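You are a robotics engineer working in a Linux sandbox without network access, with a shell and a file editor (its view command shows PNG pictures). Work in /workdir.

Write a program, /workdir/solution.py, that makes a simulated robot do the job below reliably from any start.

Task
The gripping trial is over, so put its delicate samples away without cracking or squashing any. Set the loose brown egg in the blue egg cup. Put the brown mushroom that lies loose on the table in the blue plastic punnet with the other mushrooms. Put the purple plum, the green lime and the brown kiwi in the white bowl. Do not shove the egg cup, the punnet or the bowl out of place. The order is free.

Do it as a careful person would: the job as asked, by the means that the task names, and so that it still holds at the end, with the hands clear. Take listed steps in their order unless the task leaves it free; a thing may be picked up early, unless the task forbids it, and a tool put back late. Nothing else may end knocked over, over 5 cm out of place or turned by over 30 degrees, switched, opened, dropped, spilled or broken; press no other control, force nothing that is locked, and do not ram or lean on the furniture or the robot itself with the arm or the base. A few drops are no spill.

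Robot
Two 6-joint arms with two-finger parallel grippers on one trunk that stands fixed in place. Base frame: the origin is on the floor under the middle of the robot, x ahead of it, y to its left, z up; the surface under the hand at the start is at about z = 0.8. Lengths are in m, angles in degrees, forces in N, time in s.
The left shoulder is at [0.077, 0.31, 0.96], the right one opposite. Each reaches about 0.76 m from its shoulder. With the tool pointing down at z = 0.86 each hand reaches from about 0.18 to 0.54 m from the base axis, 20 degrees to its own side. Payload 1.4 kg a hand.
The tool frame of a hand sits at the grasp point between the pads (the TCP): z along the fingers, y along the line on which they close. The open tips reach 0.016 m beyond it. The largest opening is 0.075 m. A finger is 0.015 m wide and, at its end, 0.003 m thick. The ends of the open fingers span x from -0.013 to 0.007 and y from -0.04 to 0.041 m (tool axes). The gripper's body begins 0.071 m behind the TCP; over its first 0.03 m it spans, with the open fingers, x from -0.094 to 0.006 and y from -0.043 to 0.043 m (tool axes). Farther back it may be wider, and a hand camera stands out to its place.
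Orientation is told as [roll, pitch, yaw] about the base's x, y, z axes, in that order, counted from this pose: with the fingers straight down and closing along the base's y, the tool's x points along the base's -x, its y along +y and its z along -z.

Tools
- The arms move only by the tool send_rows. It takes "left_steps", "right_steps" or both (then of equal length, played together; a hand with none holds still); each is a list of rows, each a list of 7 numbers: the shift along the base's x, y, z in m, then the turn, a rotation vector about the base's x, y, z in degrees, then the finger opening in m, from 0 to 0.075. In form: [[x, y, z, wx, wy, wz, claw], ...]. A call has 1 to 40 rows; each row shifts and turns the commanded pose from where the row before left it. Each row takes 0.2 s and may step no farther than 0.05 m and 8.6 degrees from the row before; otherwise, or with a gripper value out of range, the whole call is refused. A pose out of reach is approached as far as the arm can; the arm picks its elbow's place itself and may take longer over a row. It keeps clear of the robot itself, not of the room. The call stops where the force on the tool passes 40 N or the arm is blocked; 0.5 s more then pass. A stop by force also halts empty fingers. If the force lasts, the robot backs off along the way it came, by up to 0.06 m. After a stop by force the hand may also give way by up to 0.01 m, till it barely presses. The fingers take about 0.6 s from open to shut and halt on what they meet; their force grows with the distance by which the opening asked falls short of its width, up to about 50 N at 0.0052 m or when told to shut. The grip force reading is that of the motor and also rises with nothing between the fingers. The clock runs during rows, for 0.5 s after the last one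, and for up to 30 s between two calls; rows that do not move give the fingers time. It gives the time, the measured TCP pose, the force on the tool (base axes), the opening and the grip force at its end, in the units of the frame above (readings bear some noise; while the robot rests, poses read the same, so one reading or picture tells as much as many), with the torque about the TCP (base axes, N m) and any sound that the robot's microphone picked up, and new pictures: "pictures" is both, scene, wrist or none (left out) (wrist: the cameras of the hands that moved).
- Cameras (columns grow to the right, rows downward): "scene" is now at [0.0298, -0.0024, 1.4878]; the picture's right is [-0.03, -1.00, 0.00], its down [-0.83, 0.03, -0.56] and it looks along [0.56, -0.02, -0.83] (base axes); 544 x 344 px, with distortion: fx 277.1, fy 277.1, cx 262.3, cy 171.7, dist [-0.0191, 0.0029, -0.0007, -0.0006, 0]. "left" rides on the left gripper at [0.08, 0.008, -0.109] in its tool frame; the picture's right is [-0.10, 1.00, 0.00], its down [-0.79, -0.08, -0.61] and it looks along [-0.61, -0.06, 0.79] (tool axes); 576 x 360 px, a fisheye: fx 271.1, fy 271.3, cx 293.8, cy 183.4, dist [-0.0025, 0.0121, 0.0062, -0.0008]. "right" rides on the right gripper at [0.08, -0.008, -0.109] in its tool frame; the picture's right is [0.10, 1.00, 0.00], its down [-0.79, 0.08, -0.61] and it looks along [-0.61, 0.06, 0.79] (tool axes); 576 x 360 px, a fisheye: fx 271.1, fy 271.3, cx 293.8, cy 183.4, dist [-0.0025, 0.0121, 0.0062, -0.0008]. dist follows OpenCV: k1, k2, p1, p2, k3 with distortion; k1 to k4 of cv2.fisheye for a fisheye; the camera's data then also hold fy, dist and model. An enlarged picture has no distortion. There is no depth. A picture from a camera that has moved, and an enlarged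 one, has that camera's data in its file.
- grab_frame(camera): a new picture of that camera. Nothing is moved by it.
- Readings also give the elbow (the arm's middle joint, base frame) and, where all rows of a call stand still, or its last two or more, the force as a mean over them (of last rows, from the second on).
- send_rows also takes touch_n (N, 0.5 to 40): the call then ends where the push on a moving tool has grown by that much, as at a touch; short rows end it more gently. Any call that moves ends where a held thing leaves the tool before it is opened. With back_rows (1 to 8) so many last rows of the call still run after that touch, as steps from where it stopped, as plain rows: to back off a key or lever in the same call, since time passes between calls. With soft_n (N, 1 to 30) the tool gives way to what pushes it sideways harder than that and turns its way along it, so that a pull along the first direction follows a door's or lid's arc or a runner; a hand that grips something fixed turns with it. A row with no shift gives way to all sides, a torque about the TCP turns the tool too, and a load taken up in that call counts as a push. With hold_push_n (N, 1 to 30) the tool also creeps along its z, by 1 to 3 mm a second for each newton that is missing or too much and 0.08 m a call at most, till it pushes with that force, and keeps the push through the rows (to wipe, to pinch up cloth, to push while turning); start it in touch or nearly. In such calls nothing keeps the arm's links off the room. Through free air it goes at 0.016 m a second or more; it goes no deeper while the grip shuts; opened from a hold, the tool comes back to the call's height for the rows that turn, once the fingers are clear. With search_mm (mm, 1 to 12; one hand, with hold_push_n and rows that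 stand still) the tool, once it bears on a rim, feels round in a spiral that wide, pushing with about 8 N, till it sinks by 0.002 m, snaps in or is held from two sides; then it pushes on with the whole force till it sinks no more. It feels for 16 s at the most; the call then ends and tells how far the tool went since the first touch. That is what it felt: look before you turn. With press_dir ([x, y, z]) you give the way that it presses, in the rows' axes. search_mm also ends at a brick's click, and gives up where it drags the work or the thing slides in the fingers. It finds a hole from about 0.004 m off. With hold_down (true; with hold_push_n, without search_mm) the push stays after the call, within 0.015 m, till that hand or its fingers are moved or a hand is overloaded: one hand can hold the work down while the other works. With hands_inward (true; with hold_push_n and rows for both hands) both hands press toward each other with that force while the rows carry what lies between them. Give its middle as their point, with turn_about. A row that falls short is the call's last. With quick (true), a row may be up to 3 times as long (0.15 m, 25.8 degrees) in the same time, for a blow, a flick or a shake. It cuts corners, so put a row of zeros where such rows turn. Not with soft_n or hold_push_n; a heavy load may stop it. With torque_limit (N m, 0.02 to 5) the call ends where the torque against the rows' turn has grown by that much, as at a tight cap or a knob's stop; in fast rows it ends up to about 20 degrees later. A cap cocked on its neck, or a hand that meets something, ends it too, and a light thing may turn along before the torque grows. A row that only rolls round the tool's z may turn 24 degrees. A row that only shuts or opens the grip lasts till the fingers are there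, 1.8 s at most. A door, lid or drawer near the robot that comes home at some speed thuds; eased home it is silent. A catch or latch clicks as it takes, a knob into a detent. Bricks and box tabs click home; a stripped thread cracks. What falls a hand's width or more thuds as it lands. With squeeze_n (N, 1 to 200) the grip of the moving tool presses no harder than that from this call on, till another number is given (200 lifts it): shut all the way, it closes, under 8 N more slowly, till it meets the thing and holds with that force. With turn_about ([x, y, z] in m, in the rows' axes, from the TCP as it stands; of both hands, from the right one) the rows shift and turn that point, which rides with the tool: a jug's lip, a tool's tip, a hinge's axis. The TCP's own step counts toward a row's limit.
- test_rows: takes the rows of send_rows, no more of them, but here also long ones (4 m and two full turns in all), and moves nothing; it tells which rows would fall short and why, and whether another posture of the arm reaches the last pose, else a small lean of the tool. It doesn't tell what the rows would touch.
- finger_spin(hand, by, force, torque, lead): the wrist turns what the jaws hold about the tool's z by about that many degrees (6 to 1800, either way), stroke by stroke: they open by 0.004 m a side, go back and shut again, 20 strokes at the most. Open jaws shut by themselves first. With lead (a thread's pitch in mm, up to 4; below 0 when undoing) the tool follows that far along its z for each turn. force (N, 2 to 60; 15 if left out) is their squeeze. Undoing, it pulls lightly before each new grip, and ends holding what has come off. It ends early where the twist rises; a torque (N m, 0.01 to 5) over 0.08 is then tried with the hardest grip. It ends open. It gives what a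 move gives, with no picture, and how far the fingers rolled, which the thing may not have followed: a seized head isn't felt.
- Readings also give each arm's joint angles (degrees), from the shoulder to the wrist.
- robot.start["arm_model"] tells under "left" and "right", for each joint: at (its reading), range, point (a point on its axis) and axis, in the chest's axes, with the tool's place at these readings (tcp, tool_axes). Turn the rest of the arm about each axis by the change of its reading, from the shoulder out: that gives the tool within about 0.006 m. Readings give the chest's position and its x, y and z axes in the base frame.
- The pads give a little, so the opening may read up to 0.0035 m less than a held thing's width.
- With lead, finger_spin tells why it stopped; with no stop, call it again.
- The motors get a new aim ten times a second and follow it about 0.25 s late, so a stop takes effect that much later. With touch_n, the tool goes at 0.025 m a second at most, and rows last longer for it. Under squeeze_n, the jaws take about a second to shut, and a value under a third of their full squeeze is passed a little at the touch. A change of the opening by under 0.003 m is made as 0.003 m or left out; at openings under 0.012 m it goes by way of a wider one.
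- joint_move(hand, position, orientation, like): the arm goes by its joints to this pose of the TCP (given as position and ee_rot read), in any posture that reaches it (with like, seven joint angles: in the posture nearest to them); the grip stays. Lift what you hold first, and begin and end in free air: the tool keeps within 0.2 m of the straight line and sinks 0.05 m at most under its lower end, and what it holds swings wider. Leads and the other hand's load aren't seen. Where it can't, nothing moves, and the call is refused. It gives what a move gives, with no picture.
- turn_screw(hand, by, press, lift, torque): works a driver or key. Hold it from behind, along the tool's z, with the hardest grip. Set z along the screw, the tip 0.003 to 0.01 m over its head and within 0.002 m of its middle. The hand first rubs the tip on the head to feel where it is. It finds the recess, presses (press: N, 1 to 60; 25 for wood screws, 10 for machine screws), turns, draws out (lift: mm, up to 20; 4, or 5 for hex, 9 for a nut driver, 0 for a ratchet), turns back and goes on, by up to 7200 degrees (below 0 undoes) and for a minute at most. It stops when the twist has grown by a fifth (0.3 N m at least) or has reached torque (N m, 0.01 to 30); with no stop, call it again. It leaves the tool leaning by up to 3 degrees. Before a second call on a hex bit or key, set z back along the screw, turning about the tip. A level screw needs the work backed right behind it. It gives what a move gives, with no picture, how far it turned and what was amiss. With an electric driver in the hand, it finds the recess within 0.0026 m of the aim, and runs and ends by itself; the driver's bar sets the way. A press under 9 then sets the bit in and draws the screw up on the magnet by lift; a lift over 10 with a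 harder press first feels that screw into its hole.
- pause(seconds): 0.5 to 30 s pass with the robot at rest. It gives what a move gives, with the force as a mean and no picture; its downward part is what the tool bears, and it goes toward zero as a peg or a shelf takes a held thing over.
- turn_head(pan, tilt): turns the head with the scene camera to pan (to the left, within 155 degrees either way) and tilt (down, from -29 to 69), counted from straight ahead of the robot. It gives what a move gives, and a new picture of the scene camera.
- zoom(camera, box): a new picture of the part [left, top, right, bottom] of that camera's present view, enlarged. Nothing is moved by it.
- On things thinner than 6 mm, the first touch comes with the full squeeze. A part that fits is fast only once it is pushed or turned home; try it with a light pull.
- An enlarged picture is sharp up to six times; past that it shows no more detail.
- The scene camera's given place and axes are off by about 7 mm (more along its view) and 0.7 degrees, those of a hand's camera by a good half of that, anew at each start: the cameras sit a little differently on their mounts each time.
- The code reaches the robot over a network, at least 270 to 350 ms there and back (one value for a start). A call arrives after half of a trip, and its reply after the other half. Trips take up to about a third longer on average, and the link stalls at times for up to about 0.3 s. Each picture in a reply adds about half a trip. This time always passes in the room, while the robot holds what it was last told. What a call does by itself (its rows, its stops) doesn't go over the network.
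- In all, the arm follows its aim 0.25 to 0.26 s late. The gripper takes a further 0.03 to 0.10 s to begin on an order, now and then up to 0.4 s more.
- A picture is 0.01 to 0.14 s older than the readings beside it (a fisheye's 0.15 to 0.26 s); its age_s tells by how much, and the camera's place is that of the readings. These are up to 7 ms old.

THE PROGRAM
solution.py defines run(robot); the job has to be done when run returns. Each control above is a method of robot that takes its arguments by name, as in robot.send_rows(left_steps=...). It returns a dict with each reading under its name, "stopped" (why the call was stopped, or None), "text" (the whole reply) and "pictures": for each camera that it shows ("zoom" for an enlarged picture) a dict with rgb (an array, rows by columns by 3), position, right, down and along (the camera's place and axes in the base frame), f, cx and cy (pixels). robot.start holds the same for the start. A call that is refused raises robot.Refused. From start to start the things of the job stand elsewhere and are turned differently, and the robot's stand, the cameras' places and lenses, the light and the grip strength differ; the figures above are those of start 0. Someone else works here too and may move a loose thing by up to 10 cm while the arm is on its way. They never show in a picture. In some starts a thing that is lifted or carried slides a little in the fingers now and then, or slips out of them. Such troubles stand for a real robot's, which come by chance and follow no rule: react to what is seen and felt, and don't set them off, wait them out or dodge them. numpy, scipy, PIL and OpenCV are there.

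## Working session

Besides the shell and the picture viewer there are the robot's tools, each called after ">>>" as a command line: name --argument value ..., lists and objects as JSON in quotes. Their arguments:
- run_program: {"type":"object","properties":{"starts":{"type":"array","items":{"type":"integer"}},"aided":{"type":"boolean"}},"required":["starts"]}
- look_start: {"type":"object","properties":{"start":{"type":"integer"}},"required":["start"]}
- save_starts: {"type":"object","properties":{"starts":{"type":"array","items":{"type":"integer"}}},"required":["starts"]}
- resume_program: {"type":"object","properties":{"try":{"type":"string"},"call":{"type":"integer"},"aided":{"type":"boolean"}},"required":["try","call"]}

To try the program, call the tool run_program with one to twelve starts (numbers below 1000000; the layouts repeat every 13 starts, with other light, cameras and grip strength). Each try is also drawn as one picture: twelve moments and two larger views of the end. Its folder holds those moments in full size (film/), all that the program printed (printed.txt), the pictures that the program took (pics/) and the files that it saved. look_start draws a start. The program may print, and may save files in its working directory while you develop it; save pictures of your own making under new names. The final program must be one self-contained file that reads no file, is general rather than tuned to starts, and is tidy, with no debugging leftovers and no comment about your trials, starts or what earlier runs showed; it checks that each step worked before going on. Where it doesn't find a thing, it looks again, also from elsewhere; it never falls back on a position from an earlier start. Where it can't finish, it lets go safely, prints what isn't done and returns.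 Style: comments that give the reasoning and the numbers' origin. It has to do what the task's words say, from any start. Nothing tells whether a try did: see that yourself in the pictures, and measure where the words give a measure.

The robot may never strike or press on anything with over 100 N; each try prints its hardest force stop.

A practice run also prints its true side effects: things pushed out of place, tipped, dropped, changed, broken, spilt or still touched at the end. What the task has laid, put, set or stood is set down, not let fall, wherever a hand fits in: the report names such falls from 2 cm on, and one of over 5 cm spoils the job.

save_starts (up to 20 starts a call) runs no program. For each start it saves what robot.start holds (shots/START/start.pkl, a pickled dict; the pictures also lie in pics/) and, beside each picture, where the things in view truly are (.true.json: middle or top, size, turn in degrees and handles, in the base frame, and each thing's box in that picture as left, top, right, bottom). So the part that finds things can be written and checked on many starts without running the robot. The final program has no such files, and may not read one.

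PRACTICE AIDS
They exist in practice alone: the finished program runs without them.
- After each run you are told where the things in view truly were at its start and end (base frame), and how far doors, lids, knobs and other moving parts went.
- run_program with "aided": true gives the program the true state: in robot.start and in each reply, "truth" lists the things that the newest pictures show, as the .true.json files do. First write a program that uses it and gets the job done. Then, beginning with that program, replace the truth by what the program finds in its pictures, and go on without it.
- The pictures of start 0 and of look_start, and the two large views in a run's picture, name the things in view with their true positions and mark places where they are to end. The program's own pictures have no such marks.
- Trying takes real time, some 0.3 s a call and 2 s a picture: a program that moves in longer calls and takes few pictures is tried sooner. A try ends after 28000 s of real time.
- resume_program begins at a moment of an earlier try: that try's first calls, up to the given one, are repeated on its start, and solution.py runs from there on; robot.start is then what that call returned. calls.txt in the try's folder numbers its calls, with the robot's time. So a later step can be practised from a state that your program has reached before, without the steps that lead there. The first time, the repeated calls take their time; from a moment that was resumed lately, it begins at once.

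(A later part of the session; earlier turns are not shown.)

```bash
cd /workdir; cat src/c_arm.py src/d_plan.py
```

```text
# ---------------------------------------------------------------------------------------------------
# Moving
# ---------------------------------------------------------------------------------------------------

ROW_TIME = 0.2
FAST, CARRY, SLOW = 0.20, 0.11, 0.05   # top speeds in m/s: empty, loaded, and close to things
TURN_RATE = 190                        # degrees that count as one metre; keeps FAST rows under 8.6 degrees
PLAY = np.array([0.2, 0.75, 0.5, 0.35, 0.35, 0.3])   # degrees by which each joint stops short of its aim, as measured
LEAST_BEND = 24   # degrees, costing 12 mm of reach: at a straighter elbow, friction can read as a force over 40 N
SQUEEZE = 4.0                          # N: holds the kiwi's weight several times over, and soft food dents at 7
TILT_DOUBT = 0.07                      # radians by which the hand may be turned unnoticed, about the TCP


class Kinematics:
    """Closed-form joints of an arm: a turn, three parallel hinges, a sideways hinge and a roll."""

    def __init__(self, model, chest):
        point, axis = np.array(model["point"]) + chest, np.array(model["axis"])
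        wrist = point[6] + axis[6] * ((point[5] - point[6]) @ axis[6])
        self.base = np.array([*point[0, :2], point[1, 2]])
        self.offset = length(point[1, :2] - point[0, :2])
        self.upper, self.fore = length(point[3] - point[1]), length(point[4] - point[3])
        self.neck = length(wrist - point[4])
        self.tool = np.array(model["tool_axes"]) @ (np.array(model["tcp"]) + chest - wrist)
        # The elbow's reading where the arm is stretched.
        self.kink = model["at"][3] - np.degrees(np.arccos(unit(point[3] - point[1]) @ unit(point[4] - point[3])))
        # The turn is kept to the front.
        low, high = np.array(model["range"], float).T
        self.low = np.array([-100, low[1], self.kink + LEAST_BEND, low[4], low[5] - 90, low[6]])
        self.high = np.array([100, high[1], high[3], high[4], high[5] - 90, high[6]])

    def joints(self, position, axes, drawn_in=False):
        """Angles in degrees; `drawn_in` takes too far a pose towards the shoulder, at its own height."""
        wrist = position - axes @ self.tool - self.base
        swing = np.arctan2(wrist[..., 1], wrist[..., 0])
        out = np.stack([np.cos(swing), np.sin(swing), 0 * swing], -1)
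        x, z = axes[..., 0], axes[..., 2]
        side = np.arcsin(np.clip((z * np.cross(UP, out)).sum(-1), -1, 1))
        lean = np.arctan2((z * out).sum(-1), z[..., 2]) % (2 * np.pi)
        far = length(wrist[..., :2]) - self.offset - self.neck * np.sin(lean)
        high = wrist[..., 2] - self.neck * np.cos(lean)
        if drawn_in:
            span = self.upper ** 2 + self.fore ** 2 + 2 * self.upper * self.fore * np.cos(np.radians(self.low[2] - self.kink))
            far = np.minimum(far, np.sqrt(np.maximum(span - high ** 2, 0)))
        cosine = (far ** 2 + high ** 2 - self.upper ** 2 - self.fore ** 2) / (2 * self.upper * self.fore)
        bend = np.arccos(np.clip(cosine, -1, 1))
        shoulder = np.arctan2(far, high) - np.arctan2(self.fore * np.sin(bend), self.upper + self.fore * np.cos(bend))
        unrolled = np.cos(lean)[..., None] * out - np.sin(lean)[..., None] * UP
        roll = np.arctan2((x * np.cross(z, unrolled)).sum(-1), (x * unrolled).sum(-1))
        elbow = bend + np.radians(self.kink)
        return np.degrees(np.stack([swing, shoulder, elbow, lean - shoulder - elbow, side, roll], -1))

    def poses(self, joints):
        swing, shoulder, elbow, pitch, side, roll = np.radians(joints).T[..., None]
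        out = np.hstack([np.cos(swing), np.sin(swing), 0 * swing])

        def leaning(angle):
            return np.sin(angle) * out + np.cos(angle) * UP

        lean = shoulder + elbow + pitch
        wrist = (self.base + self.offset * out + self.upper * leaning(shoulder)
                 + self.fore * leaning(shoulder + elbow - np.radians(self.kink)) + self.neck * leaning(lean))
        z, unrolled = np.cos(side) * leaning(lean) + np.sin(side) * np.cross(UP, out), leaning(lean + np.pi / 2)
        x = np.cos(roll) * unrolled + np.sin(roll) * np.cross(z, unrolled)
        axes = np.stack([x, np.cross(z, x), z], -1)
        return wrist + axes @ self.tool, axes


class Arm:
    """One arm.  `position` and `axes` are where the tool is believed to be: the readings, corrected by
    the `shift` and `twist` that its camera has last found."""

    def __init__(self, robot, side):
        self.robot, self.side, self.sign = robot, side, 1 if side == "left" else -1
        self.kinematics = Kinematics(robot.start["arm_model"][side], np.array(robot.start["chest position"]))
        self.shift, self.twist, self.mount = np.zeros(3), np.eye(3), np.zeros(3)
        self.located_at = None   # the reading at which shift and twist were found
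        self.lead = np.zeros(6)  # degrees by which the joints' aims are ahead of their readings
        self.claw = OPEN
        self.held = None         # the Thing between the fingers, in the tool frame
        self.taken = None        # how it lay on the table, and the reading (position, axes) at which it was taken
        self.parked = False
        self.read(robot.start)
        picture = Picture(robot.start["pictures"][side], arm=self)
        self.mount, self.wood = camera_mount(picture, self), picture.wood

    def read(self, reply):
        self.read_position = np.array(reply[f"{self.side}_position"])
        self.read_axes = Rotation.from_euler("xyz", reply[f"{self.side}_ee_rot"], degrees=True).as_matrix() @ DOWN
        self.opening = reply[f"{self.side}_opening"]

    @property
    def position(self):
        return self.read_position + self.shift

    @property
    def axes(self):
        return self.twist @ self.read_axes

    def joints(self, position, axes, drawn_in=False):
        return self.kinematics.joints(position - self.shift, self.twist.T @ axes, drawn_in)

    def slack(self, position, axes):
        """Degrees that the tightest joint has left at these poses."""
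        joints = self.joints(position, axes)
        return np.minimum(joints - self.kinematics.low, self.kinematics.high - joints).min(-1)

    def doubt(self):
        """Spread of the believed pose.  It grows on the way from where the camera last found the hand, up to
        the scene camera's error plus the arm's (12 mm), and the task's 2 to 6 degrees."""
        share = 1.0
        if self.located_at is not None:
            position, axes = self.located_at
            way = length(self.read_position - position) + length(turn_between(axes, self.read_axes)) / TURN_RATE
            share = min(0.7, 0.2 + way)
        return share * np.array([0.012, 0.012, 0.008, 0.06, 0.06, 0.06])

    def shape(self):
        """Points of the hand and of what it holds, in the tool frame."""
        hand = hand_shape(self.opening)
        return np.vstack([hand, self.held.points(SPARSE)]) if self.held else hand

    def view(self, positions, axes, points):
        """For each position, the share of the points that the camera sees past the fingers and their load."""
        rays = unit((points - positions[:, None]) @ axes - LENS)
        shape = self.shape()
        # The shape's points lie about 4 degrees apart, and the picture reaches 38 degrees from its middle.
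        hidden = (rays @ unit(shape[shape[:, 2] > -0.07] - LENS).T).max(-1) > np.cos(np.radians(2.5))
        return (~hidden & (rays @ LOOK > np.cos(np.radians(35)))).mean(1)

    def send(self, rows, **options):
        # A row may step 0.05 m and 8.6 degrees, and a call may have 40 rows.
        parts = 1 + np.maximum(length(rows[:, :3]) / 0.049, length(rows[:, 3:]) / 8.5).astype(int)
        rows = np.repeat(rows / parts[:, None], parts, 0)
        for first in range(0, len(rows), 40):
            steps = [[*map(float, row), float(self.claw)] for row in rows[first:first + 40]]
            self.parked = False
            reply = self.robot.send_rows(**{f"{self.side}_steps": steps}, **options)
            self.read(reply)
            if stop := reply["stopped"] or "":
                self.lead = np.zeros(6)   # a stop puts the aim on the reading
            if "force" in stop:   # in case it was friction that the arm felt
                self.kinematics.low[2] = min(self.kinematics.low[2] + 5, self.kinematics.kink + LEAST_BEND + 15)
            # Every sample is over 35 mm thick, so fingers that are closer than 25 mm have lost it.
            if self.held and (self.opening < 0.025 or "left the tool" in stop):
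                name, self.held = self.held.name, None
                raise Setback(f"the {name} slipped out of the fingers")
            if stop:
                raise Setback(f"the {self.side} arm {stop}")

    def follow(self, positions, axes, speed):
        """Go along a finely sampled path from the present pose, easing in and out.

        Through friction each joint trails its aim, so the aim leads by that play, on the side to which the
        joint is moving.  Left alone, a change of direction would cost the tool up to 15 mm.
        """
        way = np.maximum(length(np.diff(positions, axis=0)), length(turn_between(axes[:-1], axes[1:])) / TURN_RATE)
        way = np.concatenate([[0], np.cumsum(way + 1e-9)])
        t = np.linspace(0, 1, 2 + int(1.5 * way[-1] / (speed * ROW_TIME)))   # the easing peaks at 1.5 times the mean
        picks = np.interp(t * t * (3 - 2 * t) * way[-1], way, np.arange(len(way))).round().astype(int)
        joints, leads = self.joints(positions[picks], axes[picks], drawn_in=True), [self.lead]
        joints[0] = self.joints(self.position, self.axes)
        for step in np.diff(joints, axis=0):
            leads.append(np.clip(leads[-1] + 6 * step, -PLAY, PLAY))
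        positions, axes = self.kinematics.poses(joints + leads)
        self.lead = leads[-1]
        self.send(np.hstack([np.diff(positions, axis=0), turn_between(axes[:-1], axes[1:])]))
        # What a joint falls short is partly chance, and partly more lead than was reckoned with.
        self.lead = self.lead + np.clip(0.4 * (joints[-1] - self.joints(self.position, self.axes)), -PLAY, PLAY)

    def line(self, position, axes=None, speed=SLOW, early=1):
        """Go straight to a pose; with `early` > 1, make the turn and the level part of the way first."""
        t = np.linspace(0, 1, 400)[:, None]
        ahead = 1 - (1 - t) ** early
        turning = turn_between(self.axes, self.axes if axes is None else axes)
        self.follow(self.position + np.hstack([ahead, ahead, t]) * (position - self.position),
                    Rotation.from_rotvec(ahead * turning, degrees=True).as_matrix() @ self.axes, speed)

    def descend(self, position, axes, within):
        """Come down on a pose, and make up for what the joints leave of the way."""
        self.line(position, axes, early=8)
        for _ in range(3):
            if length(position - self.position) < within:
                return
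            self.line(position)
        if length(position - self.position) > 0.008:
            raise Setback(f"the {self.side} hand does not get to its place")

    def height_over(self, level, axes):
        """The TCP's height at which all of the hand and its load stays above a level."""
        shape = self.shape()
        return level - (axes[..., 2, :] @ shape.T - TILT_DOUBT * length(shape)).min(-1)

    def rise(self, level, speed=CARRY):
        """Go straight up over a level.  After pressing on something, the first try only takes the push off."""
        for _ in range(3):
            missing = self.height_over(level, self.axes) - self.position[2]
            if missing < 0.008:
                return
            self.line(self.position + missing * UP, speed=SLOW if self.held else speed)

    def travel(self, position, axes, level):
        """Go to a far pose by the joints, so that it stays in reach, and pass over all that is below the level."""
        self.rise(level)
        start, goal = self.joints(self.position, self.axes), self.joints(position, axes, drawn_in=True)
        positions, turned = self.kinematics.poses(np.linspace(start, goal, 800))
        positions, turned = positions + self.shift, self.twist @ turned
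        lift = np.maximum(self.height_over(level, turned) - positions[:, 2], 0)
        positions[:, 2] += np.maximum(lift - np.linspace(lift[0], lift[-1], len(lift)), 0)
        self.follow(positions, turned, CARRY if self.held else FAST)

    def park(self, level):
        """Swing out to the side, where the arm hides nothing of the table from the head."""
        if not self.parked:
            axes = self.twist @ orientations([55 * self.sign], [12])[0]
            self.travel(self.shift + [0.26, 0.62 * self.sign, 0.98], axes, level)
            self.parked = True

    def fingers(self, claw):
        self.claw = claw
        self.send(np.zeros((1, 6)), squeeze_n=SQUEEZE)


# ---------------------------------------------------------------------------------------------------
# Choosing poses.  Costs have no unit: 1 is a slight drawback, 10 a serious one.
# ---------------------------------------------------------------------------------------------------

PAD_X = -0.002       # tool x of the middle of the pads
APPROACH_PLAY = 0.022   # by how much the fingers are wider than a thing on the way down to it
RELEASE_PLAY = 0.006    # and after letting go
DROP = 0.003            # each so much by which it is let go higher costs 1
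BLOCKED = 1000          # the cost of a pose that is only good for having a closer look
SET_GAP = 0.003         # a thing is let go this far over its seat: about the error of the hand camera


class Terrain:
    """Distance to the nearest thing, on a grid round a place.  Things count as solid down to the table,
    so from a pose that is clear the hand can always go straight up."""
    CELL, HALF, LEVELS, FAR = 0.002, 115, 66, 15

    def __init__(self, things, middle):
        self.corner = np.array([*(middle[:2] - self.HALF * self.CELL), TABLE])
        tops = np.full((2 * self.HALF + 1,) * 2, -1, np.float32)
        for thing in things:
            cells = (thing.points(DENSE) - self.corner) / self.CELL
            cells = cells[((cells[:, :2] > 0) & (cells[:, :2] < 2 * self.HALF)).all(1)]
            np.maximum.at(tops, tuple(cells[:, :2].round().astype(int).T), cells[:, 2])
        flat = np.minimum([gap_to(tops > level - 0.5) for level in range(self.LEVELS)], self.FAR) ** 2
        field = flat.copy()
        for down in range(1, self.FAR):
            field[down:] = np.minimum(field[down:], flat[:-down] + down ** 2)
        self.field = np.moveaxis(np.sqrt(field), 0, 2) * self.CELL

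    def distance(self, points):
        cells = np.clip(((points - self.corner) / self.CELL + 0.5).astype(int), 0, np.array(self.field.shape) - 1)
        return self.field[cells[..., 0], cells[..., 1], cells[..., 2]]

    def room(self, positions, axes, shape, doubt=TILT_DOUBT):
        """For each pose of a shape: the room left to the nearest thing and to the table."""
        points = positions[:, None] + shape @ np.swapaxes(axes, 1, 2)
        margin = doubt * length(shape)
        return (self.distance(points) - margin).min(1), (points[..., 2] - TABLE - margin).min(1)


@dataclass
class Poses:
    """Candidate poses of the tool with their costs."""
    positions: np.ndarray
    axes: np.ndarray
    costs: np.ndarray

    def where(self, kept):
        return Poses(self.positions[kept], self.axes[kept], self.costs[kept])

    def best(self, purpose, limit=BLOCKED):
        if self.least() >= limit:
            raise Setback(f"no clear pose {purpose}")
        i = self.costs.argmin()
        return self.positions[i], self.axes[i]

    def least(self):
        return self.costs.min(initial=np.inf)


def reach_cost(arm, positions, axes):
    """Poses near a joint's limit are poor, since the hand's error has yet to be made up for."""
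    slack = np.minimum(arm.slack(positions, axes), arm.slack(positions + 0.04 * UP, axes) + 8)
    return np.where(slack > 2, 6 * np.exp(-slack / 6), np.inf)


def width_of(thing, axes):
    return np.ptp(axes[..., 1] @ thing.points(SPARSE).T, axis=-1)


def approach_opening(thing, axes):
    radii = RADII[thing.name]
    lengthwise = (axes[..., 1] @ thing.axes[:, 0]) ** 2 > 0.5
    return np.minimum(OPEN, 2 * np.where(lengthwise, radii[0], radii[1]) + APPROACH_PLAY)


def grasps(arm, thing, terrain):
    """Ways to take a thing: across its narrow side or, where a neighbour leaves no room for that, by its ends."""
    axes = orientations(np.arange(-180, 180, 5), np.arange(-45, 56, 5), np.arange(-21, 22, 7))
    # Taken askew, an oval thing may swing round or squirt out; within 1.5 mm of a true width it stays.
    long, short, _ = 2 * np.array(RADII[thing.name])
    share = (axes[:, :, 1] @ thing.axes[:, 0]) ** 2
    excess = (long - short) * np.minimum(share, 2 - 2 * share)
    if thing.name == MUSHROOM:   # it is taken by the cap's edge
        excess = 0.02 * (axes[:, :, 1] @ thing.axes[:, 2]) ** 2
    costs = (excess / 0.0008 + (long - short) * (share > 0.5) / 0.0006
             + (axes[:, 2, 1] / 0.18) ** 2 + ((axes[:, 2, 0] + 0.2) / 0.55) ** 2)
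    axes, costs = axes[excess < 0.004], costs[excess < 0.004]
    # The pads end 16 mm beyond the TCP; the thing's middle has to lie well within them.  The egg may sit
    # towards their edge, since it can only sink into the cup as far as it sticks out below the fingers.
    offsets = np.array([(x, 0, z) for x in ((-0.005, 0, 0.005) if thing.name == EGG else (0,))
                        for z in (0.001, 0.004, 0.007)])
    positions = thing.position - (offsets + [PAD_X, 0, 0]) @ np.swapaxes(axes, 1, 2)
    poses = Poses(positions.reshape(-1, 3), np.repeat(axes, len(offsets), 0),
                  (costs[:, None] + (length(offsets) / 0.008) ** 2).ravel())
    poses.costs += reach_cost(arm, poses.positions, poses.axes)
    poses = poses.where(np.isfinite(poses.costs))
    openings = approach_opening(thing, poses.axes)
    for opening in np.unique(openings):
        these = openings == opening
        beside, below = terrain.room(poses.positions[these], poses.axes[these], hand_shape(opening))
        poses.costs[these] += np.where((beside > 0.001) & (below > 0.0005), 10 * np.exp(-beside / 0.004), BLOCKED)
        poses.costs[these] += 5 * np.exp(-np.maximum(below, -0.01) / 0.003)
    return poses.where(poses.costs < poses.least() + 60)


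def placings(arm, held, spots, axes, costs, terrain):
    """Ways to set a held thing (tool frame) down: each spot with each orientation, as low as all stays clear.

    `costs` is a table of spots by orientations.
    """
    positions = spots[:, None] - axes @ held.position
    poses = Poses(positions.reshape(-1, 3), np.tile(axes, (len(spots), 1, 1)), costs.ravel())
    poses.costs = poses.costs + reach_cost(arm, poses.positions + 0.02 * UP, poses.axes)
    poses = poses.where(np.isfinite(poses.costs))
    hand = hand_shape(width_of(held, np.eye(3)) + RELEASE_PLAY)
    # The load may brush what is beside it, so it counts as 2 mm (8 %) smaller, and by as much lower.
    load = held.position + 0.92 * (held.points(SPARSE) - held.position)
    lift = np.full(len(poses.costs), 0.064)
    for step in 0.032 / 2 ** np.arange(6):   # halving down to 1 mm
        positions = poses.positions + (lift - step)[:, None] * UP
        clear = np.minimum(*terrain.room(positions - (SET_GAP + 0.002) * UP, poses.axes, load, 0.0)) > 0
        clear[clear] = np.minimum(*terrain.room(positions[clear], poses.axes[clear], hand, 0.035)) >= 0.002
        lift -= step * clear
    poses.positions = poses.positions + lift[:, None] * UP
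    beside, below = terrain.room(poses.positions, poses.axes, hand)
    poses.costs += lift / DROP + 2 * np.exp(-beside / 0.005) + 10 * np.exp(-below / 0.008)
    return poses.where(lift < 0.06)


def grid(half_x, half_y, step):
    x, y = np.meshgrid(np.arange(-half_x, half_x + 1e-6, step), np.arange(-half_y, half_y + 1e-6, step))
    return np.column_stack([x.ravel(), y.ravel(), np.zeros(x.size)])


def bearing(arm, point):
    """Heading in degrees from the shoulder to a point."""
    way = point - arm.kinematics.base
    return np.degrees(np.arctan2(way[1], way[0]))


def egg_tilt_cost(cosine):
    """An egg that leans by up to 15 degrees still goes into the cup; beyond 30 it would stay on the rim."""
    tilt = np.degrees(np.arccos(np.minimum(np.abs(cosine), 1)))
    return np.where(tilt < 28, (tilt / 8) ** 2, np.inf)


def cup_orientations(arm, cup):
    return orientations(bearing(arm, cup.position) + np.arange(-130, 131, 10), np.arange(-70, 71, 4), (-10, 0, 10))


def placings_in(arm, held, vessel, contents, terrain):
    """Ways to set a held thing down in its vessel."""
    heading = bearing(arm, vessel.position)
    if vessel.name == CUP:
        axes = cup_orientations(arm, vessel)
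        spots = EGG_SEATS[0] * UP[None]
        costs = egg_tilt_cost(axes[:, 2] @ held.axes[:, 0])[None]
    else:
        axes = orientations(heading + np.arange(-75, 76, 15), np.arange(4, 61, 8))
        if vessel.name == BOWL:
            spots = grid(0.042, 0.042, 0.006)
            spots = spots[length(spots) < 0.046]
            # Three fruits fit side by side on a ring of 28 mm; one in the middle would block the others.
            costs = (2 - len(contents)) * np.minimum(((length(spots) - 0.028) / 0.011)[:, None] ** 2, 1.5)
            spots = spots + (PROFILE[BOWL][-1][1] + 0.021) * UP
        else:
            spots = grid(*(np.array(PUNNET_CORE) - 0.020), 0.005) + 0.023 * UP
            # The mushroom is kept about upright, so that it does not tumble against the others.
            costs = np.zeros((len(spots), 1)) + 20 * (1 - np.abs(axes[:, 2] @ held.axes[:, 2]))
        costs = costs + 0.5 * (1 + axes[:, :, 0] @ [np.cos(np.radians(heading)), np.sin(np.radians(heading)), 0])
    poses = placings(arm, held, vessel.position + spots @ vessel.axes.T, axes, costs, terrain)
    if vessel.name == CUP:
        # The margins keep the fingers 5 mm over the rim.  Most of that is better spent on a softer landing
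        # for the egg, since a touch from above cannot shove the cup.
        seats = TABLE + np.where(poses.axes[:, 2] @ held.axes[:, 0] < 0, *EGG_SEATS) - poses.axes[:, 2] @ held.position
        poses.positions[:, 2] = np.maximum(poses.positions[:, 2] - 0.003, seats + SET_GAP)
    return poses


def upending_costs(arm, poses, egg, cup, terrain):
    """For each grasp of the egg, the cost of standing it upright in the cup afterwards."""
    axes = cup_orientations(arm, cup)
    seat = cup.position + EGG_SEATS[0] * UP
    # A ball stands in for the egg here, since it is not yet known how the egg will lie in the hand.
    ends = placings(arm, Thing(FILLING, np.zeros(3)), seat[None], axes, np.zeros(len(axes)), terrain)
    along = egg.axes[:, 0] @ poses.axes
    middles = np.einsum("ni,nij->nj", egg.position - poses.positions, poses.axes)
    ups = ends.axes[:, 2].T.astype(np.float32)
    return (egg_tilt_cost(along @ ups) + middles @ ups / DROP + ends.costs).min(1, initial=np.inf)
```

```bash
cd /workdir; sed -n 125,225p src/b_see.py
```

```text
        spot = self.on_level(np.stack([u, v], -1), TABLE)
        sample = colour[v, u][(spot[..., 0] > 0.25) & (spot[..., 0] < 0.8) & (np.abs(spot[..., 1]) < 0.6)]
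        wood = guess
        for window in (0.12, 0.08, 0.05):
            near = sample[(np.abs(sample[:, 1:] - wood[1:]) < window).all(1)]
            if len(near) < 0.04 * u.size:
                return guess
            wood = np.median(near[near[:, 0] >= np.percentile(near[:, 0], 30)], 0)
        return wood

    def cover(self, points):
        """Mask of the convex body with these surface points."""
        corners = cv2.convexHull(np.clip(self.pixels(points), -3000, 3000).round().astype(np.int32))
        return cv2.fillConvexPoly(np.zeros(self.size, np.uint8), corners, 1).astype(bool)

    def hand_mask(self):
        arm = self.arm
        parts = [np.vstack(finger_edges(arm.opening, side, 0.005, FINGER[i:i + 2]))
                 for side in (1, -1) for i in range(len(FINGER) - 1)]
        parts.append(np.array([(x, y, -0.058) for x in (FINGER_FRONT, -0.098) for y in np.linspace(-0.07, 0.07, 9)]))
        return np.any([self.cover(arm.position + part @ arm.axes.T) for part in parts], 0)

    def blue(self):
        # Blue plastic lies near (-0.75, -0.75); the bluest wall or floor stays above a sum of -0.75.
        return (self.red + self.yellow < -0.8) & (self.yellow < -0.4) & ~self.hand

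    def white(self):
        # The bowl lies near (-0.15, -0.17) and is bright; shadows that come near that hue are dark.
        return (self.red < -0.06) & (self.yellow < -0.06) & (self.light > -0.45) & ~self.blue() & ~self.hand

    def produce(self):
        # Egg, mushroom, kiwi and plum are redder than wood by 0.13 or more: the edge is at half that.
        # The lime is greener than the yellow mat behind the things, and less bright.
        green = (self.yellow - 2 * self.red - 0.5 * np.maximum(self.light, 0) > 0.55) & (self.yellow > 0.05)
        brown = self.red + 0.12 * np.abs(self.yellow) * (self.red > 0.02) > 0.08
        mask = brown | green
        if self.held:   # its side towards the palm is black
            near = gap_to(self.cover(self.held.points(SPARSE))) < 0.015 * self.scale(self.held.position)
            mask |= near & (self.light < -1.6) & ~self.blue()
        return mask & ~self.hand

    def bare(self):
        """Wood, lit or in shadow."""
        return (np.abs(self.red + 0.02) < 0.09) & (np.abs(self.yellow + 0.02) < 0.14) & (self.light > -1.2)

    def vacancy(self, thing):
        """The share of a thing, less a margin of 8 mm, in whose place the wood or the yellow mat shows."""
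        points = thing.points(COLOURED)
        points = points - 0.008 * unit(points - points.mean(0))
        u, v = self.pixels(points[self.shows(points)]).round().astype(int).T
        ground = (self.yellow > -0.1) & (self.light > -1.2) & ~self.produce() & ~self.white()
        ground &= self.rgb[..., 0] < 235   # where red is clipped, the egg looks like wood
        return ground[v, u].sum() / len(points)

    def lumps(self, mask, least):
        """Split a mask into round lumps of at least this radius in pixels, also where they touch.

        Each lump grows from the deepest point that is left.
        """
        mask = cleaned(mask, self.f / 300)
        labels, _ = ndimage.label(mask)
        left = gap_to(~np.pad(mask, 1))[1:-1, 1:-1].copy()
        v, u = np.indices(self.size, np.float32)
        seeds = []
        while len(seeds) < 24 and left.max() >= least:
            row, column = np.unravel_index(left.argmax(), self.size)
            radius, own = float(left[row, column]), labels == labels[row, column]
            gap = np.hypot(u - column, v - row) - radius
            left[own & (gap < 0.2 * radius + 0.6 * left)] = 0
            seeds.append((np.where(own & (gap < 0.8 * radius), gap, np.inf), np.array([column, row]), radius))
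        nearest = np.min([gap for gap, _, _ in seeds] + [np.full(self.size, 1e9)], 0)
        return [Lump(gap == nearest, middle, radius) for gap, middle, radius in seeds]

    def tint_misfit(self, mask, name):
        """How unlike the named thing's colour a lump is, in squared standard deviations."""
        if self.held and name == self.held.name:
            return 0.0
        tint = np.array([np.median(channel[mask]) for channel in (self.light, self.red, self.yellow)])
        return float((((tint - TINT[name]) / TINT_SPREAD[name]) ** 2).sum())

    def unhidden(self, pixels, hidden):
        """Which pixels are clear of the frame, the hand and the hidden part, by what their outlines may be off."""
        gap = gap_to(np.pad((self.hand | hidden)[1:-1, 1:-1], 1, constant_values=True))
        return ndimage.map_coordinates(gap, np.moveaxis(pixels, -1, 0)[::-1], order=0) > 2 + self.f / 110

    def outline(self, mask, hidden=False):
        """The mask's true edge: not where the hand, the frame or something hidden cuts it, nor its dents."""
        if mask.sum() < 20:
            return None
        contours, _ = cv2.findContours(mask.astype(np.uint8), cv2.RETR_EXTERNAL, cv2.CHAIN_APPROX_NONE)
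        edge = np.vstack(contours)[:, 0]
        # The edge runs half a pixel outside the middles of the mask's last pixels.
        rays = self.rays(edge + 0.5 * unit(edge - edge.mean(0) + 1e-6))
        convex = graze(rays, rays)[0] > -2.0 / self.f
        kept = convex & self.unhidden(edge, hidden)
        count = round(80 * kept.mean())
        if count < 12:
            return None
        return Outline(self.origin, rays[kept][np.linspace(0, kept.sum() - 1, count).astype(int)], self.blur / self.f)

    def trace(self, thing, reach, hidden):
```

```bash
cd /workdir; cat src/e_job.py
```

```text
# ---------------------------------------------------------------------------------------------------
# Finding things in a picture of the whole table
# ---------------------------------------------------------------------------------------------------

SC = {}
def within_reach(points):
    """The part of the table that the job can lie on: ahead of the robot and within an arm's length."""
    return (points[..., 0] > 0.25) & (np.hypot(points[..., 0] - 0.08, np.abs(points[..., 1]) - 0.31) < 0.76)


def spot_vessels(picture, last_seen):
    """Rough places of the vessels: where their colour, laid out on a map of the table, fills their shape
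    and not its surroundings.  Places near where one was seen last count for more."""
    cell = 0.005
    x, y = np.mgrid[0.2:0.95:cell, -0.9:0.9:cell]
    patch = cell * (np.indices((57, 57)) - 28)
    radius = np.hypot(*patch)

    def match(name, mask, height, inside, around):
        places = np.dstack([x, y, np.full_like(x, TABLE + height)])
        u, v = np.moveaxis(picture.pixels(places).astype(np.float32), 2, 0)
        laid_out = cv2.remap(mask.astype(np.float32), u, v, cv2.INTER_LINEAR)
        score = cv2.filter2D(laid_out, -1, inside / inside.sum() - around / around.sum()) * within_reach(places)
        if name in last_seen:
            score -= 0.2 * (length((places - last_seen[name])[..., :2]) > 0.15)
        SC[name] = score.max(), (score * (length(places - places.reshape(-1, 3)[score.argmax()]) > .1)).max()
        return score.max(), Thing(name, places.reshape(-1, 3)[score.argmax()] - height * UP)

    blue, punnets = picture.blue(), []
    solid = filled(blue, 0.008 * picture.scale([0.6, 0.0, TABLE]))   # the mushrooms included
    for heading in np.radians(np.arange(-90, 90, 10)):
        axes = turn(heading * UP)
        beyond = (np.abs(np.tensordot(patch, axes[:2, :2], (0, 0))) - PUNNET_CORE).max(2) - 0.015
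        score, punnet = match(PUNNET, solid, 0.046, beyond < 0, np.abs(beyond - 0.025) < 0.015)
        punnets.append((score, replace(punnet, axes=axes)))
    full = picture.white() + 0.8 * picture.produce()   # fruit may hide half of the bowl's wall
    bowl = match(BOWL, full, 0.066, np.abs(radius - 0.062) < 0.012, np.abs(radius - 0.090) < 0.010)
    found = {thing.name: thing for score, thing in (max(punnets, key=lambda pair: pair[0]), bowl) if score > 0.4}
    if PUNNET in found:
        blue &= gap_to(picture.cover(found[PUNNET].points(SPARSE))) > 0.008 * picture.scale(found[PUNNET].position)
    score, cup = match(CUP, blue, 0.020, radius < 0.024, np.abs(radius - 0.050) < 0.010)
    return {**found, CUP: cup} if score > 0.25 else found


def spot_loose(picture, vessels, last_seen):
    """Rough places of the things that lie on the table."""
    lumps, middles, mouths = [], [], [picture.cover(vessel.points(MOUTH)) for vessel in vessels]
    for lump in picture.lumps(picture.produce(), 0.011 * picture.scale([0.75, 0.0, TABLE])):
        middle = picture.on_level(lump.middle, TABLE + 0.023)
        if within_reach(middle) and not any(mouth[tuple(lump.middle[::-1])] for mouth in mouths):
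            lumps.append(lump)
            middles.append(middle)
    # All five show a circle of about 23 mm radius, unless they are partly hidden.  Egg and mushroom are
    # alike in the shade, so it also counts that things mostly stay where they were.
    costs = [[picture.tint_misfit(lump.mask, name) + (np.log(lump.radius / picture.scale(middle) / 0.023) / 0.2) ** 2
              + min((length(middle - last_seen.get(name, middle)) / 0.03) ** 2, 5)
              for lump, middle in zip(lumps, middles)] for name in HOME]
    names = list(HOME)
    return {names[i]: Thing(names[i], middles[j]) for i, j in assign(costs, 24).items()}


def spot_mushrooms(picture, punnet, let_go):
    """What is in the punnet.  The mushrooms are all alike, but no other can be where ours was let go."""
    lumps = picture.lumps(picture.cover(punnet.points(MOUTH)) & ~picture.blue() & ~picture.hand,
                          0.008 * picture.scale(punnet.position))
    middles = [picture.on_level(lump.middle, TABLE + 0.019) for lump in lumps]
    return [Thing(MUSHROOM if length((middle - let_go)[:2]) < 0.035 else FILLING, middle) for middle in middles]


def spot_egg(picture, cup):
    """What is in the egg cup.  An egg behind it could not hide the cup's white inside."""
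    inside = picture.cover(cup.position + lathe([(0.018, RIM[CUP])], 0.004))
    SC['egg'] = (inside & filled(picture.produce(), 0.003 * picture.scale(cup.position))).sum() / inside.sum()
    if (inside & filled(picture.produce(), 0.003 * picture.scale(cup.position))).sum() > 0.5 * inside.sum():
        return [Thing(EGG, cup.position + EGG_SEATS[1] * UP, turn([0, -np.pi / 2, 0]))]
    return []


def spot_fruit(picture, bowl):
    """What is in the bowl.  The fruits touch and hide each other, so each pixel goes to the nearest hue."""
    names = [name for name in HOME if HOME[name] == BOWL]
    scale = picture.scale(bowl.position + 0.04 * UP)
    rim = bowl.points(COLOURED)
    near_rim = np.zeros(picture.size, np.uint8)
    for pixel in picture.pixels(rim[(rim - bowl.position)[:, :2] @ (picture.origin - bowl.position)[:2] > 0]):
        cv2.circle(near_rim, pixel.round().astype(int), round(0.005 * scale), 1, -1)
    nearest = np.argmin([np.hypot(picture.red - TINT[name][1], (picture.yellow - TINT[name][2]) / 2)
                         for name in names], 0)
    produce, found = picture.produce() & picture.cover(bowl.points(MOUTH)), []
    for i, name in enumerate(names):
        # Where two colours meet, a thin seam may look like the third.
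        mask = cv2.morphologyEx((produce & (nearest == i)).astype(np.uint8), cv2.MORPH_OPEN, disc(0.003 * scale))
        mask = filled(main_parts(mask > 0, 0.3), 0.003 * scale)
        if mask.sum() < 0.15 * np.pi * (0.024 * scale) ** 2:
            continue
        # A fruit's middle is 32 mm up in the bottom of the bowl, and 52 mm where it leans on the wall.
        thing = Thing(name, picture.on_level(np.argwhere(mask).mean(0)[::-1], TABLE + 0.042))
        if outline := picture.outline(mask, near_rim > 0):
            fits = [fit([replace(thing, axes=turn(heading * UP), outlines=(outline,))],
                        [[0.015, 0.015, 0.008, 0.4, 0.4, 0.4]]) for heading in np.radians([0, 60, 120])]
            thing = min(fits, key=lambda result: result.cost).things[0]
        # A glossy fruit mirrors the bowl at its edge, so it looks up to 10 % smaller and farther than it is.
        # It lies where on its line of sight it just touches the bowl or another fruit.
        nearer = np.arange(-0.005, 0.04, 0.001)
        places = thing.position + nearer[:, None] * unit(picture.origin - thing.position)
        gaps = Terrain([bowl, *found], bowl.position).distance(places) - RADII[name][2]
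        costs = (gaps / 0.002) ** 2 + (nearer / 0.012 - (name != KIWI)) ** 2
        found.append(replace(thing, position=places[costs.argmin()]))
    return found


# ---------------------------------------------------------------------------------------------------
# The job
# ---------------------------------------------------------------------------------------------------

ATTEMPTS = 6   # for each thing
DETOUR = 15    # the cost of laying the egg down to take it anew; it grows by as much each time


class Job:
    def __init__(self, robot):
        self.robot = robot
        self.arms = [Arm(robot, side) for side in ("left", "right")]
        self.things = {}      # by name: the vessels, and what lies loose on the table
        self.contents = {}    # by vessel: what is in it, told from its foot
        self.measured = {}    # rough place and fitted shape of each thing that has been left alone since
        self.last_seen = {}   # places
        self.handled = set()  # things that have been picked up
        self.astray = []      # names of things that were missed at their place, in that order
        self.overview = None
        self.attempts = dict.fromkeys(HOME, 0)
        self.detour = DETOUR

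    # ----- what is where ---------------------------------------------------------------------------

    def done(self):
        return {thing.name for contents in self.contents.values() for thing in contents} & set(HOME)

    def everything(self, but=None):
        things = [thing for thing in self.things.values() if thing.name != but]
        for name, contents in self.contents.items():
            if vessel := self.things.get(name):
                things += [thing.out_of(vessel.position, np.eye(3)) for thing in contents]
        return things

    def level(self):
        """A height 15 mm over everything, wherever it may have been moved."""
        return 0.015 + max([thing.points(SPARSE)[:, 2].max() for thing in self.everything()] + [TABLE + RIM[BOWL]])

    def close_up(self, picture, things):
        """An enlarged picture of these things, or the picture itself if they nearly fill it."""
        pixels = picture.pixels(np.vstack([thing.points(SPARSE) for thing in things]))
        margin = 0.014 * picture.scale(things[0].position)
        low, high = np.clip([pixels.min(0) - margin, pixels.max(0) + margin], 0, picture.size[::-1])
        if (high - low).max() > 0.85 * picture.size[0] or (high - low).min() < 8:
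            return picture
        reply = self.robot.zoom(camera=picture.arm.side if picture.arm else "scene",
                                box=[int(value) for value in (*low, *high)])
        return Picture(reply["pictures"]["zoom"], picture.wood, picture.arm)

    def measure(self, picture, rough):
        """Fit the shapes of newly spotted things to enlarged pictures, unless they still lie as they did."""
        for name, guess in rough.items():
            if name in self.things:
                continue
            if name not in self.measured or length(self.measured[name][0] - guess.position) > 0.004:
                near = self.close_up(picture, [guess])
                outline = recognise(near, list({**rough, **self.things}.values()), 0.03).get(name)
                thing = best_lie(replace(guess, outlines=(outline,)), 0.015).things[0] if outline else guess
                self.measured[name] = guess.position, thing
            self.things[name] = self.measured[name][1]

    def inspect(self, name, picture):
        """Note what is in a vessel.  What was seen in it before and does not show now is taken to be hidden."""
        vessel, carried = self.things[name], self.handled - set(self.things)
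        picture = self.close_up(picture, [vessel])
        if name == PUNNET:
            found = spot_mushrooms(picture, vessel, self.last_seen[MUSHROOM] if MUSHROOM in carried else np.inf)
        else:
            found = (spot_egg if name == CUP else spot_fruit)(picture, vessel)
        found = [thing.into(vessel.position, np.eye(3)) for thing in found if thing.name in {*carried, FILLING}]
        names = {thing.name for thing in found}
        self.contents[name] = found + [thing for thing in self.contents.get(name, []) if thing.name not in names]

    def views(self):
        """Pictures of the table: from the head with the arms out of the way, then from each hand, held high,
        looking ahead and across."""
        for arm in self.arms:
            arm.park(self.level())
        self.overview = Picture(self.robot.turn_head(pan=0, tilt=52)["pictures"]["scene"])
        yield self.overview
        for arm in self.arms:
            for x, heading, pitch in ((0.42, 0, 20), (0.52, -55, 35)):
                axes = orientations([heading * arm.sign], [pitch])[0]
                arm.travel(np.array([x, 0.28 * arm.sign, 1.0]), axes, self.level())
                yield self.look(arm)
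            arm.park(self.level())

    def survey(self):
        """Look from one place after another, until each thing is seen on the table or in its vessel."""
        for picture in self.views():
            if picture is self.overview:
                self.things = {}
            self.measure(picture, spot_vessels(picture, self.last_seen))
            vessels = [name for name in VESSELS if name in self.things]
            loose = spot_loose(picture, [self.things[name] for name in vessels], self.last_seen)
            # Until its vessel is found, there is no telling whether a thing is in it.
            loose = {name: thing for name, thing in loose.items() if HOME[name] in vessels}
            if picture is self.overview:   # what lies on the table is in no vessel, whatever was believed
                for contents in self.contents.values():
                    contents[:] = [thing for thing in contents if thing.name not in loose]
            self.measure(picture, {name: thing for name, thing in loose.items() if name not in self.done()})
            self.last_seen.update({name: thing.position for name, thing in self.things.items()})
            for name in vessels:
                lost = self.handled - self.done() - set(self.things)
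                if name not in self.contents or name in map(HOME.get, lost):
                    self.inspect(name, picture)
            if self.done() | set(self.things) >= {*HOME, *VESSELS}:
                return

    def fit_hand(self, arm, outlines, focus=None):
        """How the hand's believed pose and the things' places have to change to agree with these outlines."""
        seen = [replace(thing, outlines=(outlines[name], *thing.outlines[:2 * (name == focus)]))
                for name, thing in self.things.items() if name in outlines]
        if not seen:
            return Fit([], [], np.zeros(3), np.eye(3), 0.0)
        # The scene camera places things against each other to about 3 mm.
        return fit(seen, [resting_spread(thing.name, 0.003) for thing in seen], arm.position, arm.doubt())

    def look(self, arm, focus=None):
        """Find the hand among the things with its own camera; measure the focus, and what it holds, closely."""
        data = self.robot.grab_frame(camera=arm.side)["pictures"][arm.side]
        wide = Picture(data, arm.wood, arm)
        # A first, generous search tells where the things seem to be from this hand.
        rough = self.fit_hand(arm, recognise(wide, self.everything(), 0.025 + 3 * arm.doubt()[0]))
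        seeming = [thing.into(arm.position + rough.shift, rough.twist).out_of(arm.position, np.eye(3))
                   for thing in self.everything()]
        outlines = recognise(wide, seeming, 0.02)
        subjects = [thing for thing in seeming if thing.name == focus] + ([wide.held] if wide.held else [])
        if subjects:
            near = self.close_up(wide, subjects)
            coloured = recognise(near, seeming, 0.02)
            others = [thing for thing in seeming if thing.name in self.things] + subjects
            for thing in subjects:
                if outline := sharpened(near, thing, coloured.get(thing.name, outlines.get(thing.name)), others):
                    outlines[thing.name] = outline
        if arm.held:
            self.measure_held(arm, outlines.get(arm.held.name))

        result = self.fit_hand(arm, outlines, focus)
        arm.shift, arm.twist = arm.shift + result.shift, result.twist @ arm.twist
        arm.wood, arm.located_at = wide.wood, (arm.read_position, arm.read_axes)
        seen = {thing.name: thing for thing, miss in zip(result.things, result.misses) if miss < 0.002}
        self.things.update({name: replace(thing, outlines=self.things[name].outlines) for name, thing in seen.items()})
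        if focus:
            if focus not in seen:
                self.miss(focus)
            self.things[focus] = best_lie(seen[focus], 0.0005).things[0] if focus in HOME else seen[focus]
        picture = Picture(data, arm.wood, arm)
        if focus in HOME:
            self.check_neighbours(picture, focus, seen)
        return picture

    def miss(self, name):
        self.astray.append(name)
        raise Setback(f"the {name} is not where it was")

    def check_neighbours(self, picture, focus, seen):
        """A neighbour that has been moved may now be in the hand's way.  The head sees what the hand does not."""
        scene = Picture(self.robot.grab_frame(camera="scene")["pictures"]["scene"], self.overview.wood)
        for name, thing in self.things.items():
            # 0.1 m for the move, and 0.25 m for the hand and a vessel.  A doubt that keeps coming is false.
            if name not in seen and length(thing.position - self.things[focus].position) < 0.35:
                vacancy = max(picture.vacancy(thing), scene.vacancy(thing) - self.overview.vacancy(thing))
                if vacancy > 0.3 and self.astray.count(name) < 2:
                    self.miss(name)

    @staticmethod
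    def measure_held(arm, outline):
        """A held thing may have slid along the pads, or swung about the line between them."""
        if outline:
            outline = replace(outline, origin=(outline.origin - arm.position) @ arm.axes, rays=outline.rays @ arm.axes)
            result = fit([replace(arm.held, outlines=(outline,))], [[0.005, 0.001, 0.005, 0.12, 0.12, 0.12]])
            if result.misses[0] < 0.002:
                arm.held = result.things[0]

    # ----- taking and putting ----------------------------------------------------------------------

    def vantage(self, arm, position, axes, focus, leeway):
        """A place for a look, within `leeway` beside a position: from there the egg might hide the whole cup."""
        if focus != CUP:
            return position
        places = position + grid(leeway, leeway, leeway / 4)
        view = arm.view(places, axes, self.things[CUP].position + lathe([(0.025, RIM[CUP])], 0.004))
        # The way from where the hand is counts too, so that it does not waver between two sides.
        ways = (length(places - position) + 0.3 * length(places - arm.position)) / leeway
        return places[(ways - 5 * np.minimum(view, 0.7) + 5 * (arm.slack(places, axes) < 0)).argmin()]

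    def go_over(self, arm, position, axes, focus):
        """Travel to above a pose, a little back along the fingers, from where the camera sees the place."""
        lookout = position - 0.04 * axes[:, 2]
        lookout[2] = max(position[2] + 0.05, arm.height_over(self.level(), axes))
        if focus == BOWL:
            lookout[2] = max(lookout[2], BOWL_VIEW + 0.025 - axes[2] @ CAMERA)
        arm.travel(self.vantage(arm, lookout, axes, focus, 0.06), axes, self.level())

    def approach(self, arm, focus, plan, standoff, within):
        """Bring the hand to the best pose of a plan, which is made anew after each look.

        The last look is taken from `standoff` above the pose, so that little can go astray after it.
        With no standoff, the look from above everything has to do.
        """
        purpose = f"at the {focus or 'table'}"
        position, axes = plan().best(purpose, np.inf)
        self.go_over(arm, position, axes, focus)
        for _ in range(6):
            self.look(arm, focus)
            poses = plan()
            # A change of mind has to pay for itself.
            poses.costs += (np.minimum((length(turn_between(axes, poses.axes)) / 9) ** 2, 8)
                            + np.minimum((length(poses.positions - position) / 0.012) ** 2, 4))
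            before, (position, axes) = position, poses.best(purpose)
            if not arm.held:
                arm.claw = approach_opening(self.things[focus], axes)
            halt = self.vantage(arm, position + standoff * UP, axes, focus, 0.016)
            way, turning = halt - arm.position, length(turn_between(arm.axes, axes))
            if turning > 20 or length((position - before)[:2]) > 0.045:
                self.go_over(arm, position, axes, focus)
            elif not standoff or (length(way) < 0.012 and turning < 8):
                arm.descend(position, axes, within)
                return
            else:
                if length(way[:2]) > 0.015:
                    arm.rise(self.level())
                arm.line(halt, axes, CARRY, early=8)
        raise Setback(f"the hand does not come to rest {purpose}")

    def terrain(self, name, but=None):
        return Terrain(self.everything(but), self.things[name].position)

    def grasps(self, arm, name):
        poses = grasps(arm, self.things[name], self.terrain(name, but=name))
        if name == EGG:
            costs = upending_costs(arm, poses, self.things[EGG], self.things[CUP], self.terrain(CUP, but=EGG))
            poses.costs += np.minimum(costs, self.detour)
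        return poses

    def placings(self, arm, held):
        home = HOME[held.name]
        return placings_in(arm, held, self.things[home], self.contents[home], self.terrain(home, but=held.name))

    def take(self, arm, name):
        self.measured.pop(name, None)
        arm.claw = OPEN
        self.approach(arm, name, lambda: self.grasps(arm, name), 0.035, 0.004)
        arm.fingers(0.0)
        arm.taken = self.things.pop(name), arm.read_position, arm.read_axes
        thing = arm.taken[0].into(arm.position, arm.axes)
        # The pads give by up to 3.5 mm.  Much less than that means a grip on the very edge, or on nothing.
        if not -0.009 < arm.opening - width_of(thing, np.eye(3)) < 0.006:
            raise Setback(f"the fingers closed to {arm.opening * 1000:.0f} mm on the {name}")
        thing.position[1] = 0   # the pads centre it
        arm.held = thing
        self.handled.add(name)
        arm.rise(self.level())

    def release(self, arm):
        self.last_seen[arm.held.name] = arm.held.out_of(arm.position, arm.axes).position
        arm.held = None
        arm.fingers(min(OPEN, arm.opening + RELEASE_PLAY + 0.002))
        arm.rise(self.level(), SLOW)

    def put(self, arm):
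        # The bowl is roomy and has to be seen from high up.  The cup is only 3 mm wider than the egg.
        home = HOME[arm.held.name]
        standoff, within = {BOWL: (0.0, 0.005), PUNNET: (0.035, 0.003), CUP: (0.024, 0.002)}[home]
        self.approach(arm, home, lambda: self.placings(arm, arm.held), standoff, within)
        position, axes = arm.position, arm.axes
        self.release(arm)
        if home == BOWL:   # fruit rolls, and only from above can the room for the next one be measured
            arm.claw = OPEN
            self.go_over(arm, position, axes, BOWL)
            self.inspect(BOWL, self.look(arm, BOWL))

    def free_spot(self, arm, was):
        """A place of bare wood, well inside the table's edge and the arm's reach, near where a thing was."""
        spots = grid(0.25, 0.4, 0.01) + [0.5, was.position[1], TABLE]
        picture = self.overview
        bare = picture.bare() | (gap_to(picture.cover(was.points(SPARSE))) < 4)
        u, v = np.clip(picture.pixels(spots), 0, np.array(picture.size[::-1]) - 1).astype(int).T
        clear = gap_to(~ndimage.binary_closing(bare, iterations=2))[v, u] / picture.scale(was.position)
        apart = np.min([length(spots[:, None, :2] - thing.points(SPARSE)[::5, :2]).min(1)
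                        for thing in self.everything()], 0)
        # With the tool pointing down, the arm has most freedom about 0.42 m from its shoulder.
        costs = (((length((spots - arm.kinematics.base)[:, :2]) - 0.42) / 0.05) ** 2
                 + 30 * np.exp(-clear / 0.018) + 30 * np.exp(-apart / 0.03) + length(spots - was.position) / 0.04)
        if HOME[was.name] in self.astray[-1:]:   # it may now stand anywhere within 0.1 m of where it was
            costs += 20 * (length(spots[:, None] - self.things[HOME[was.name]].points(SPARSE)[::5]).min(1) < 0.14)
        return spots[(costs + 100 * (clear < 0.025)).argmin()]

    def lay_down(self, arm):
        """Set the held thing on the table.  An egg is laid across the arm: so it is easiest to stand up."""
        was = arm.taken[0]
        spot = self.free_spot(arm, was) + 0.016 * UP
        axes = orientations(bearing(arm, spot) + np.arange(-130, 131, 5), np.arange(-40, 56, 5), (-14, -7, 0, 7, 14))

        def plan():
            lie = axes @ arm.held.axes
            if was.name == EGG:
                outward = unit((spot - arm.kinematics.base) * [1, 1, 0])
                costs = ((lie[:, 2, 0] + 0.17) / 0.15) ** 2 + (lie[:, :, 0] @ outward / 0.3) ** 2
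            else:
                costs = 60 * (1 - lie[:, 2] @ was.axes[2])
            return placings(arm, arm.held, spot[None], axes, costs[None], Terrain(self.everything(), spot))

        self.approach(arm, None, plan, 0.03, 0.004)
        self.release(arm)

    def put_back(self, arm):
        """The last resort: at the readings at which a thing was taken it is back on the table."""
        position, axes = arm.taken[1] + arm.shift + SET_GAP * UP, arm.twist @ arm.taken[2]
        self.go_over(arm, position, axes, None)
        arm.line(position, axes, early=8)
        self.release(arm)

    def cost_with(self, arm, name):
        poses = self.grasps(arm, name)
        if name == EGG or not np.isfinite(poses.least()):
            return poses.least()
        held = self.things[name].into(*poses.best(f"at the {name}", np.inf))
        return poses.least() + min(self.placings(arm, held).least(), DETOUR * 4)

    def move(self, name):
        """One attempt to put a thing in its vessel.  An egg that this grip cannot stand up stays in the hand."""
        arm = min(self.arms, key=lambda arm: self.cost_with(arm, name))
        self.take(arm, name)
        if name == EGG and self.placings(arm, arm.held).least() > self.detour + 8:
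            self.detour += DETOUR
        else:
            self.put(arm)

    def free_hands(self):
        """Leave the hands empty, open and over everything."""
        for arm in self.arms:
            try:
                if arm.held:
                    self.lay_down(arm)
            finally:
                if arm.held:
                    self.put_back(arm)
            if arm.claw == 0:   # after a poor grip, which may still pinch something
                arm.fingers(min(OPEN, arm.opening + APPROACH_PLAY))
            arm.rise(self.level())

    def step(self):
        """Look at the table and try the next thing.  Returns whether there was one."""
        self.free_hands()
        self.survey()
        waiting = [name for name in HOME if name in self.things and self.attempts[name] < ATTEMPTS]
        if waiting:
            # What has failed twice waits for the others, which may be in its way.  The egg is last by HOME's
            # order: the hand has to swing low and wide to stand it up.
            name = min(waiting, key=lambda name: self.attempts[name] // 2)
            self.attempts[name] += 1
            self.move(name)
        return bool(waiting)


def run(robot):
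    job = Job(robot)
    for _ in range(len(HOME) * ATTEMPTS + 3):   # the last rounds only free the hands and look
        try:
            if not job.step():
                break
        except Exception as trouble:   # whatever it was, the safe way on is to set down what is held and look
            print(f"{trouble}; looking again")
    for name, home in HOME.items():
        print(f"the {name} is in the {home}" if name in job.done() else f"NOT DONE: the {name} is not in the {home}")
```

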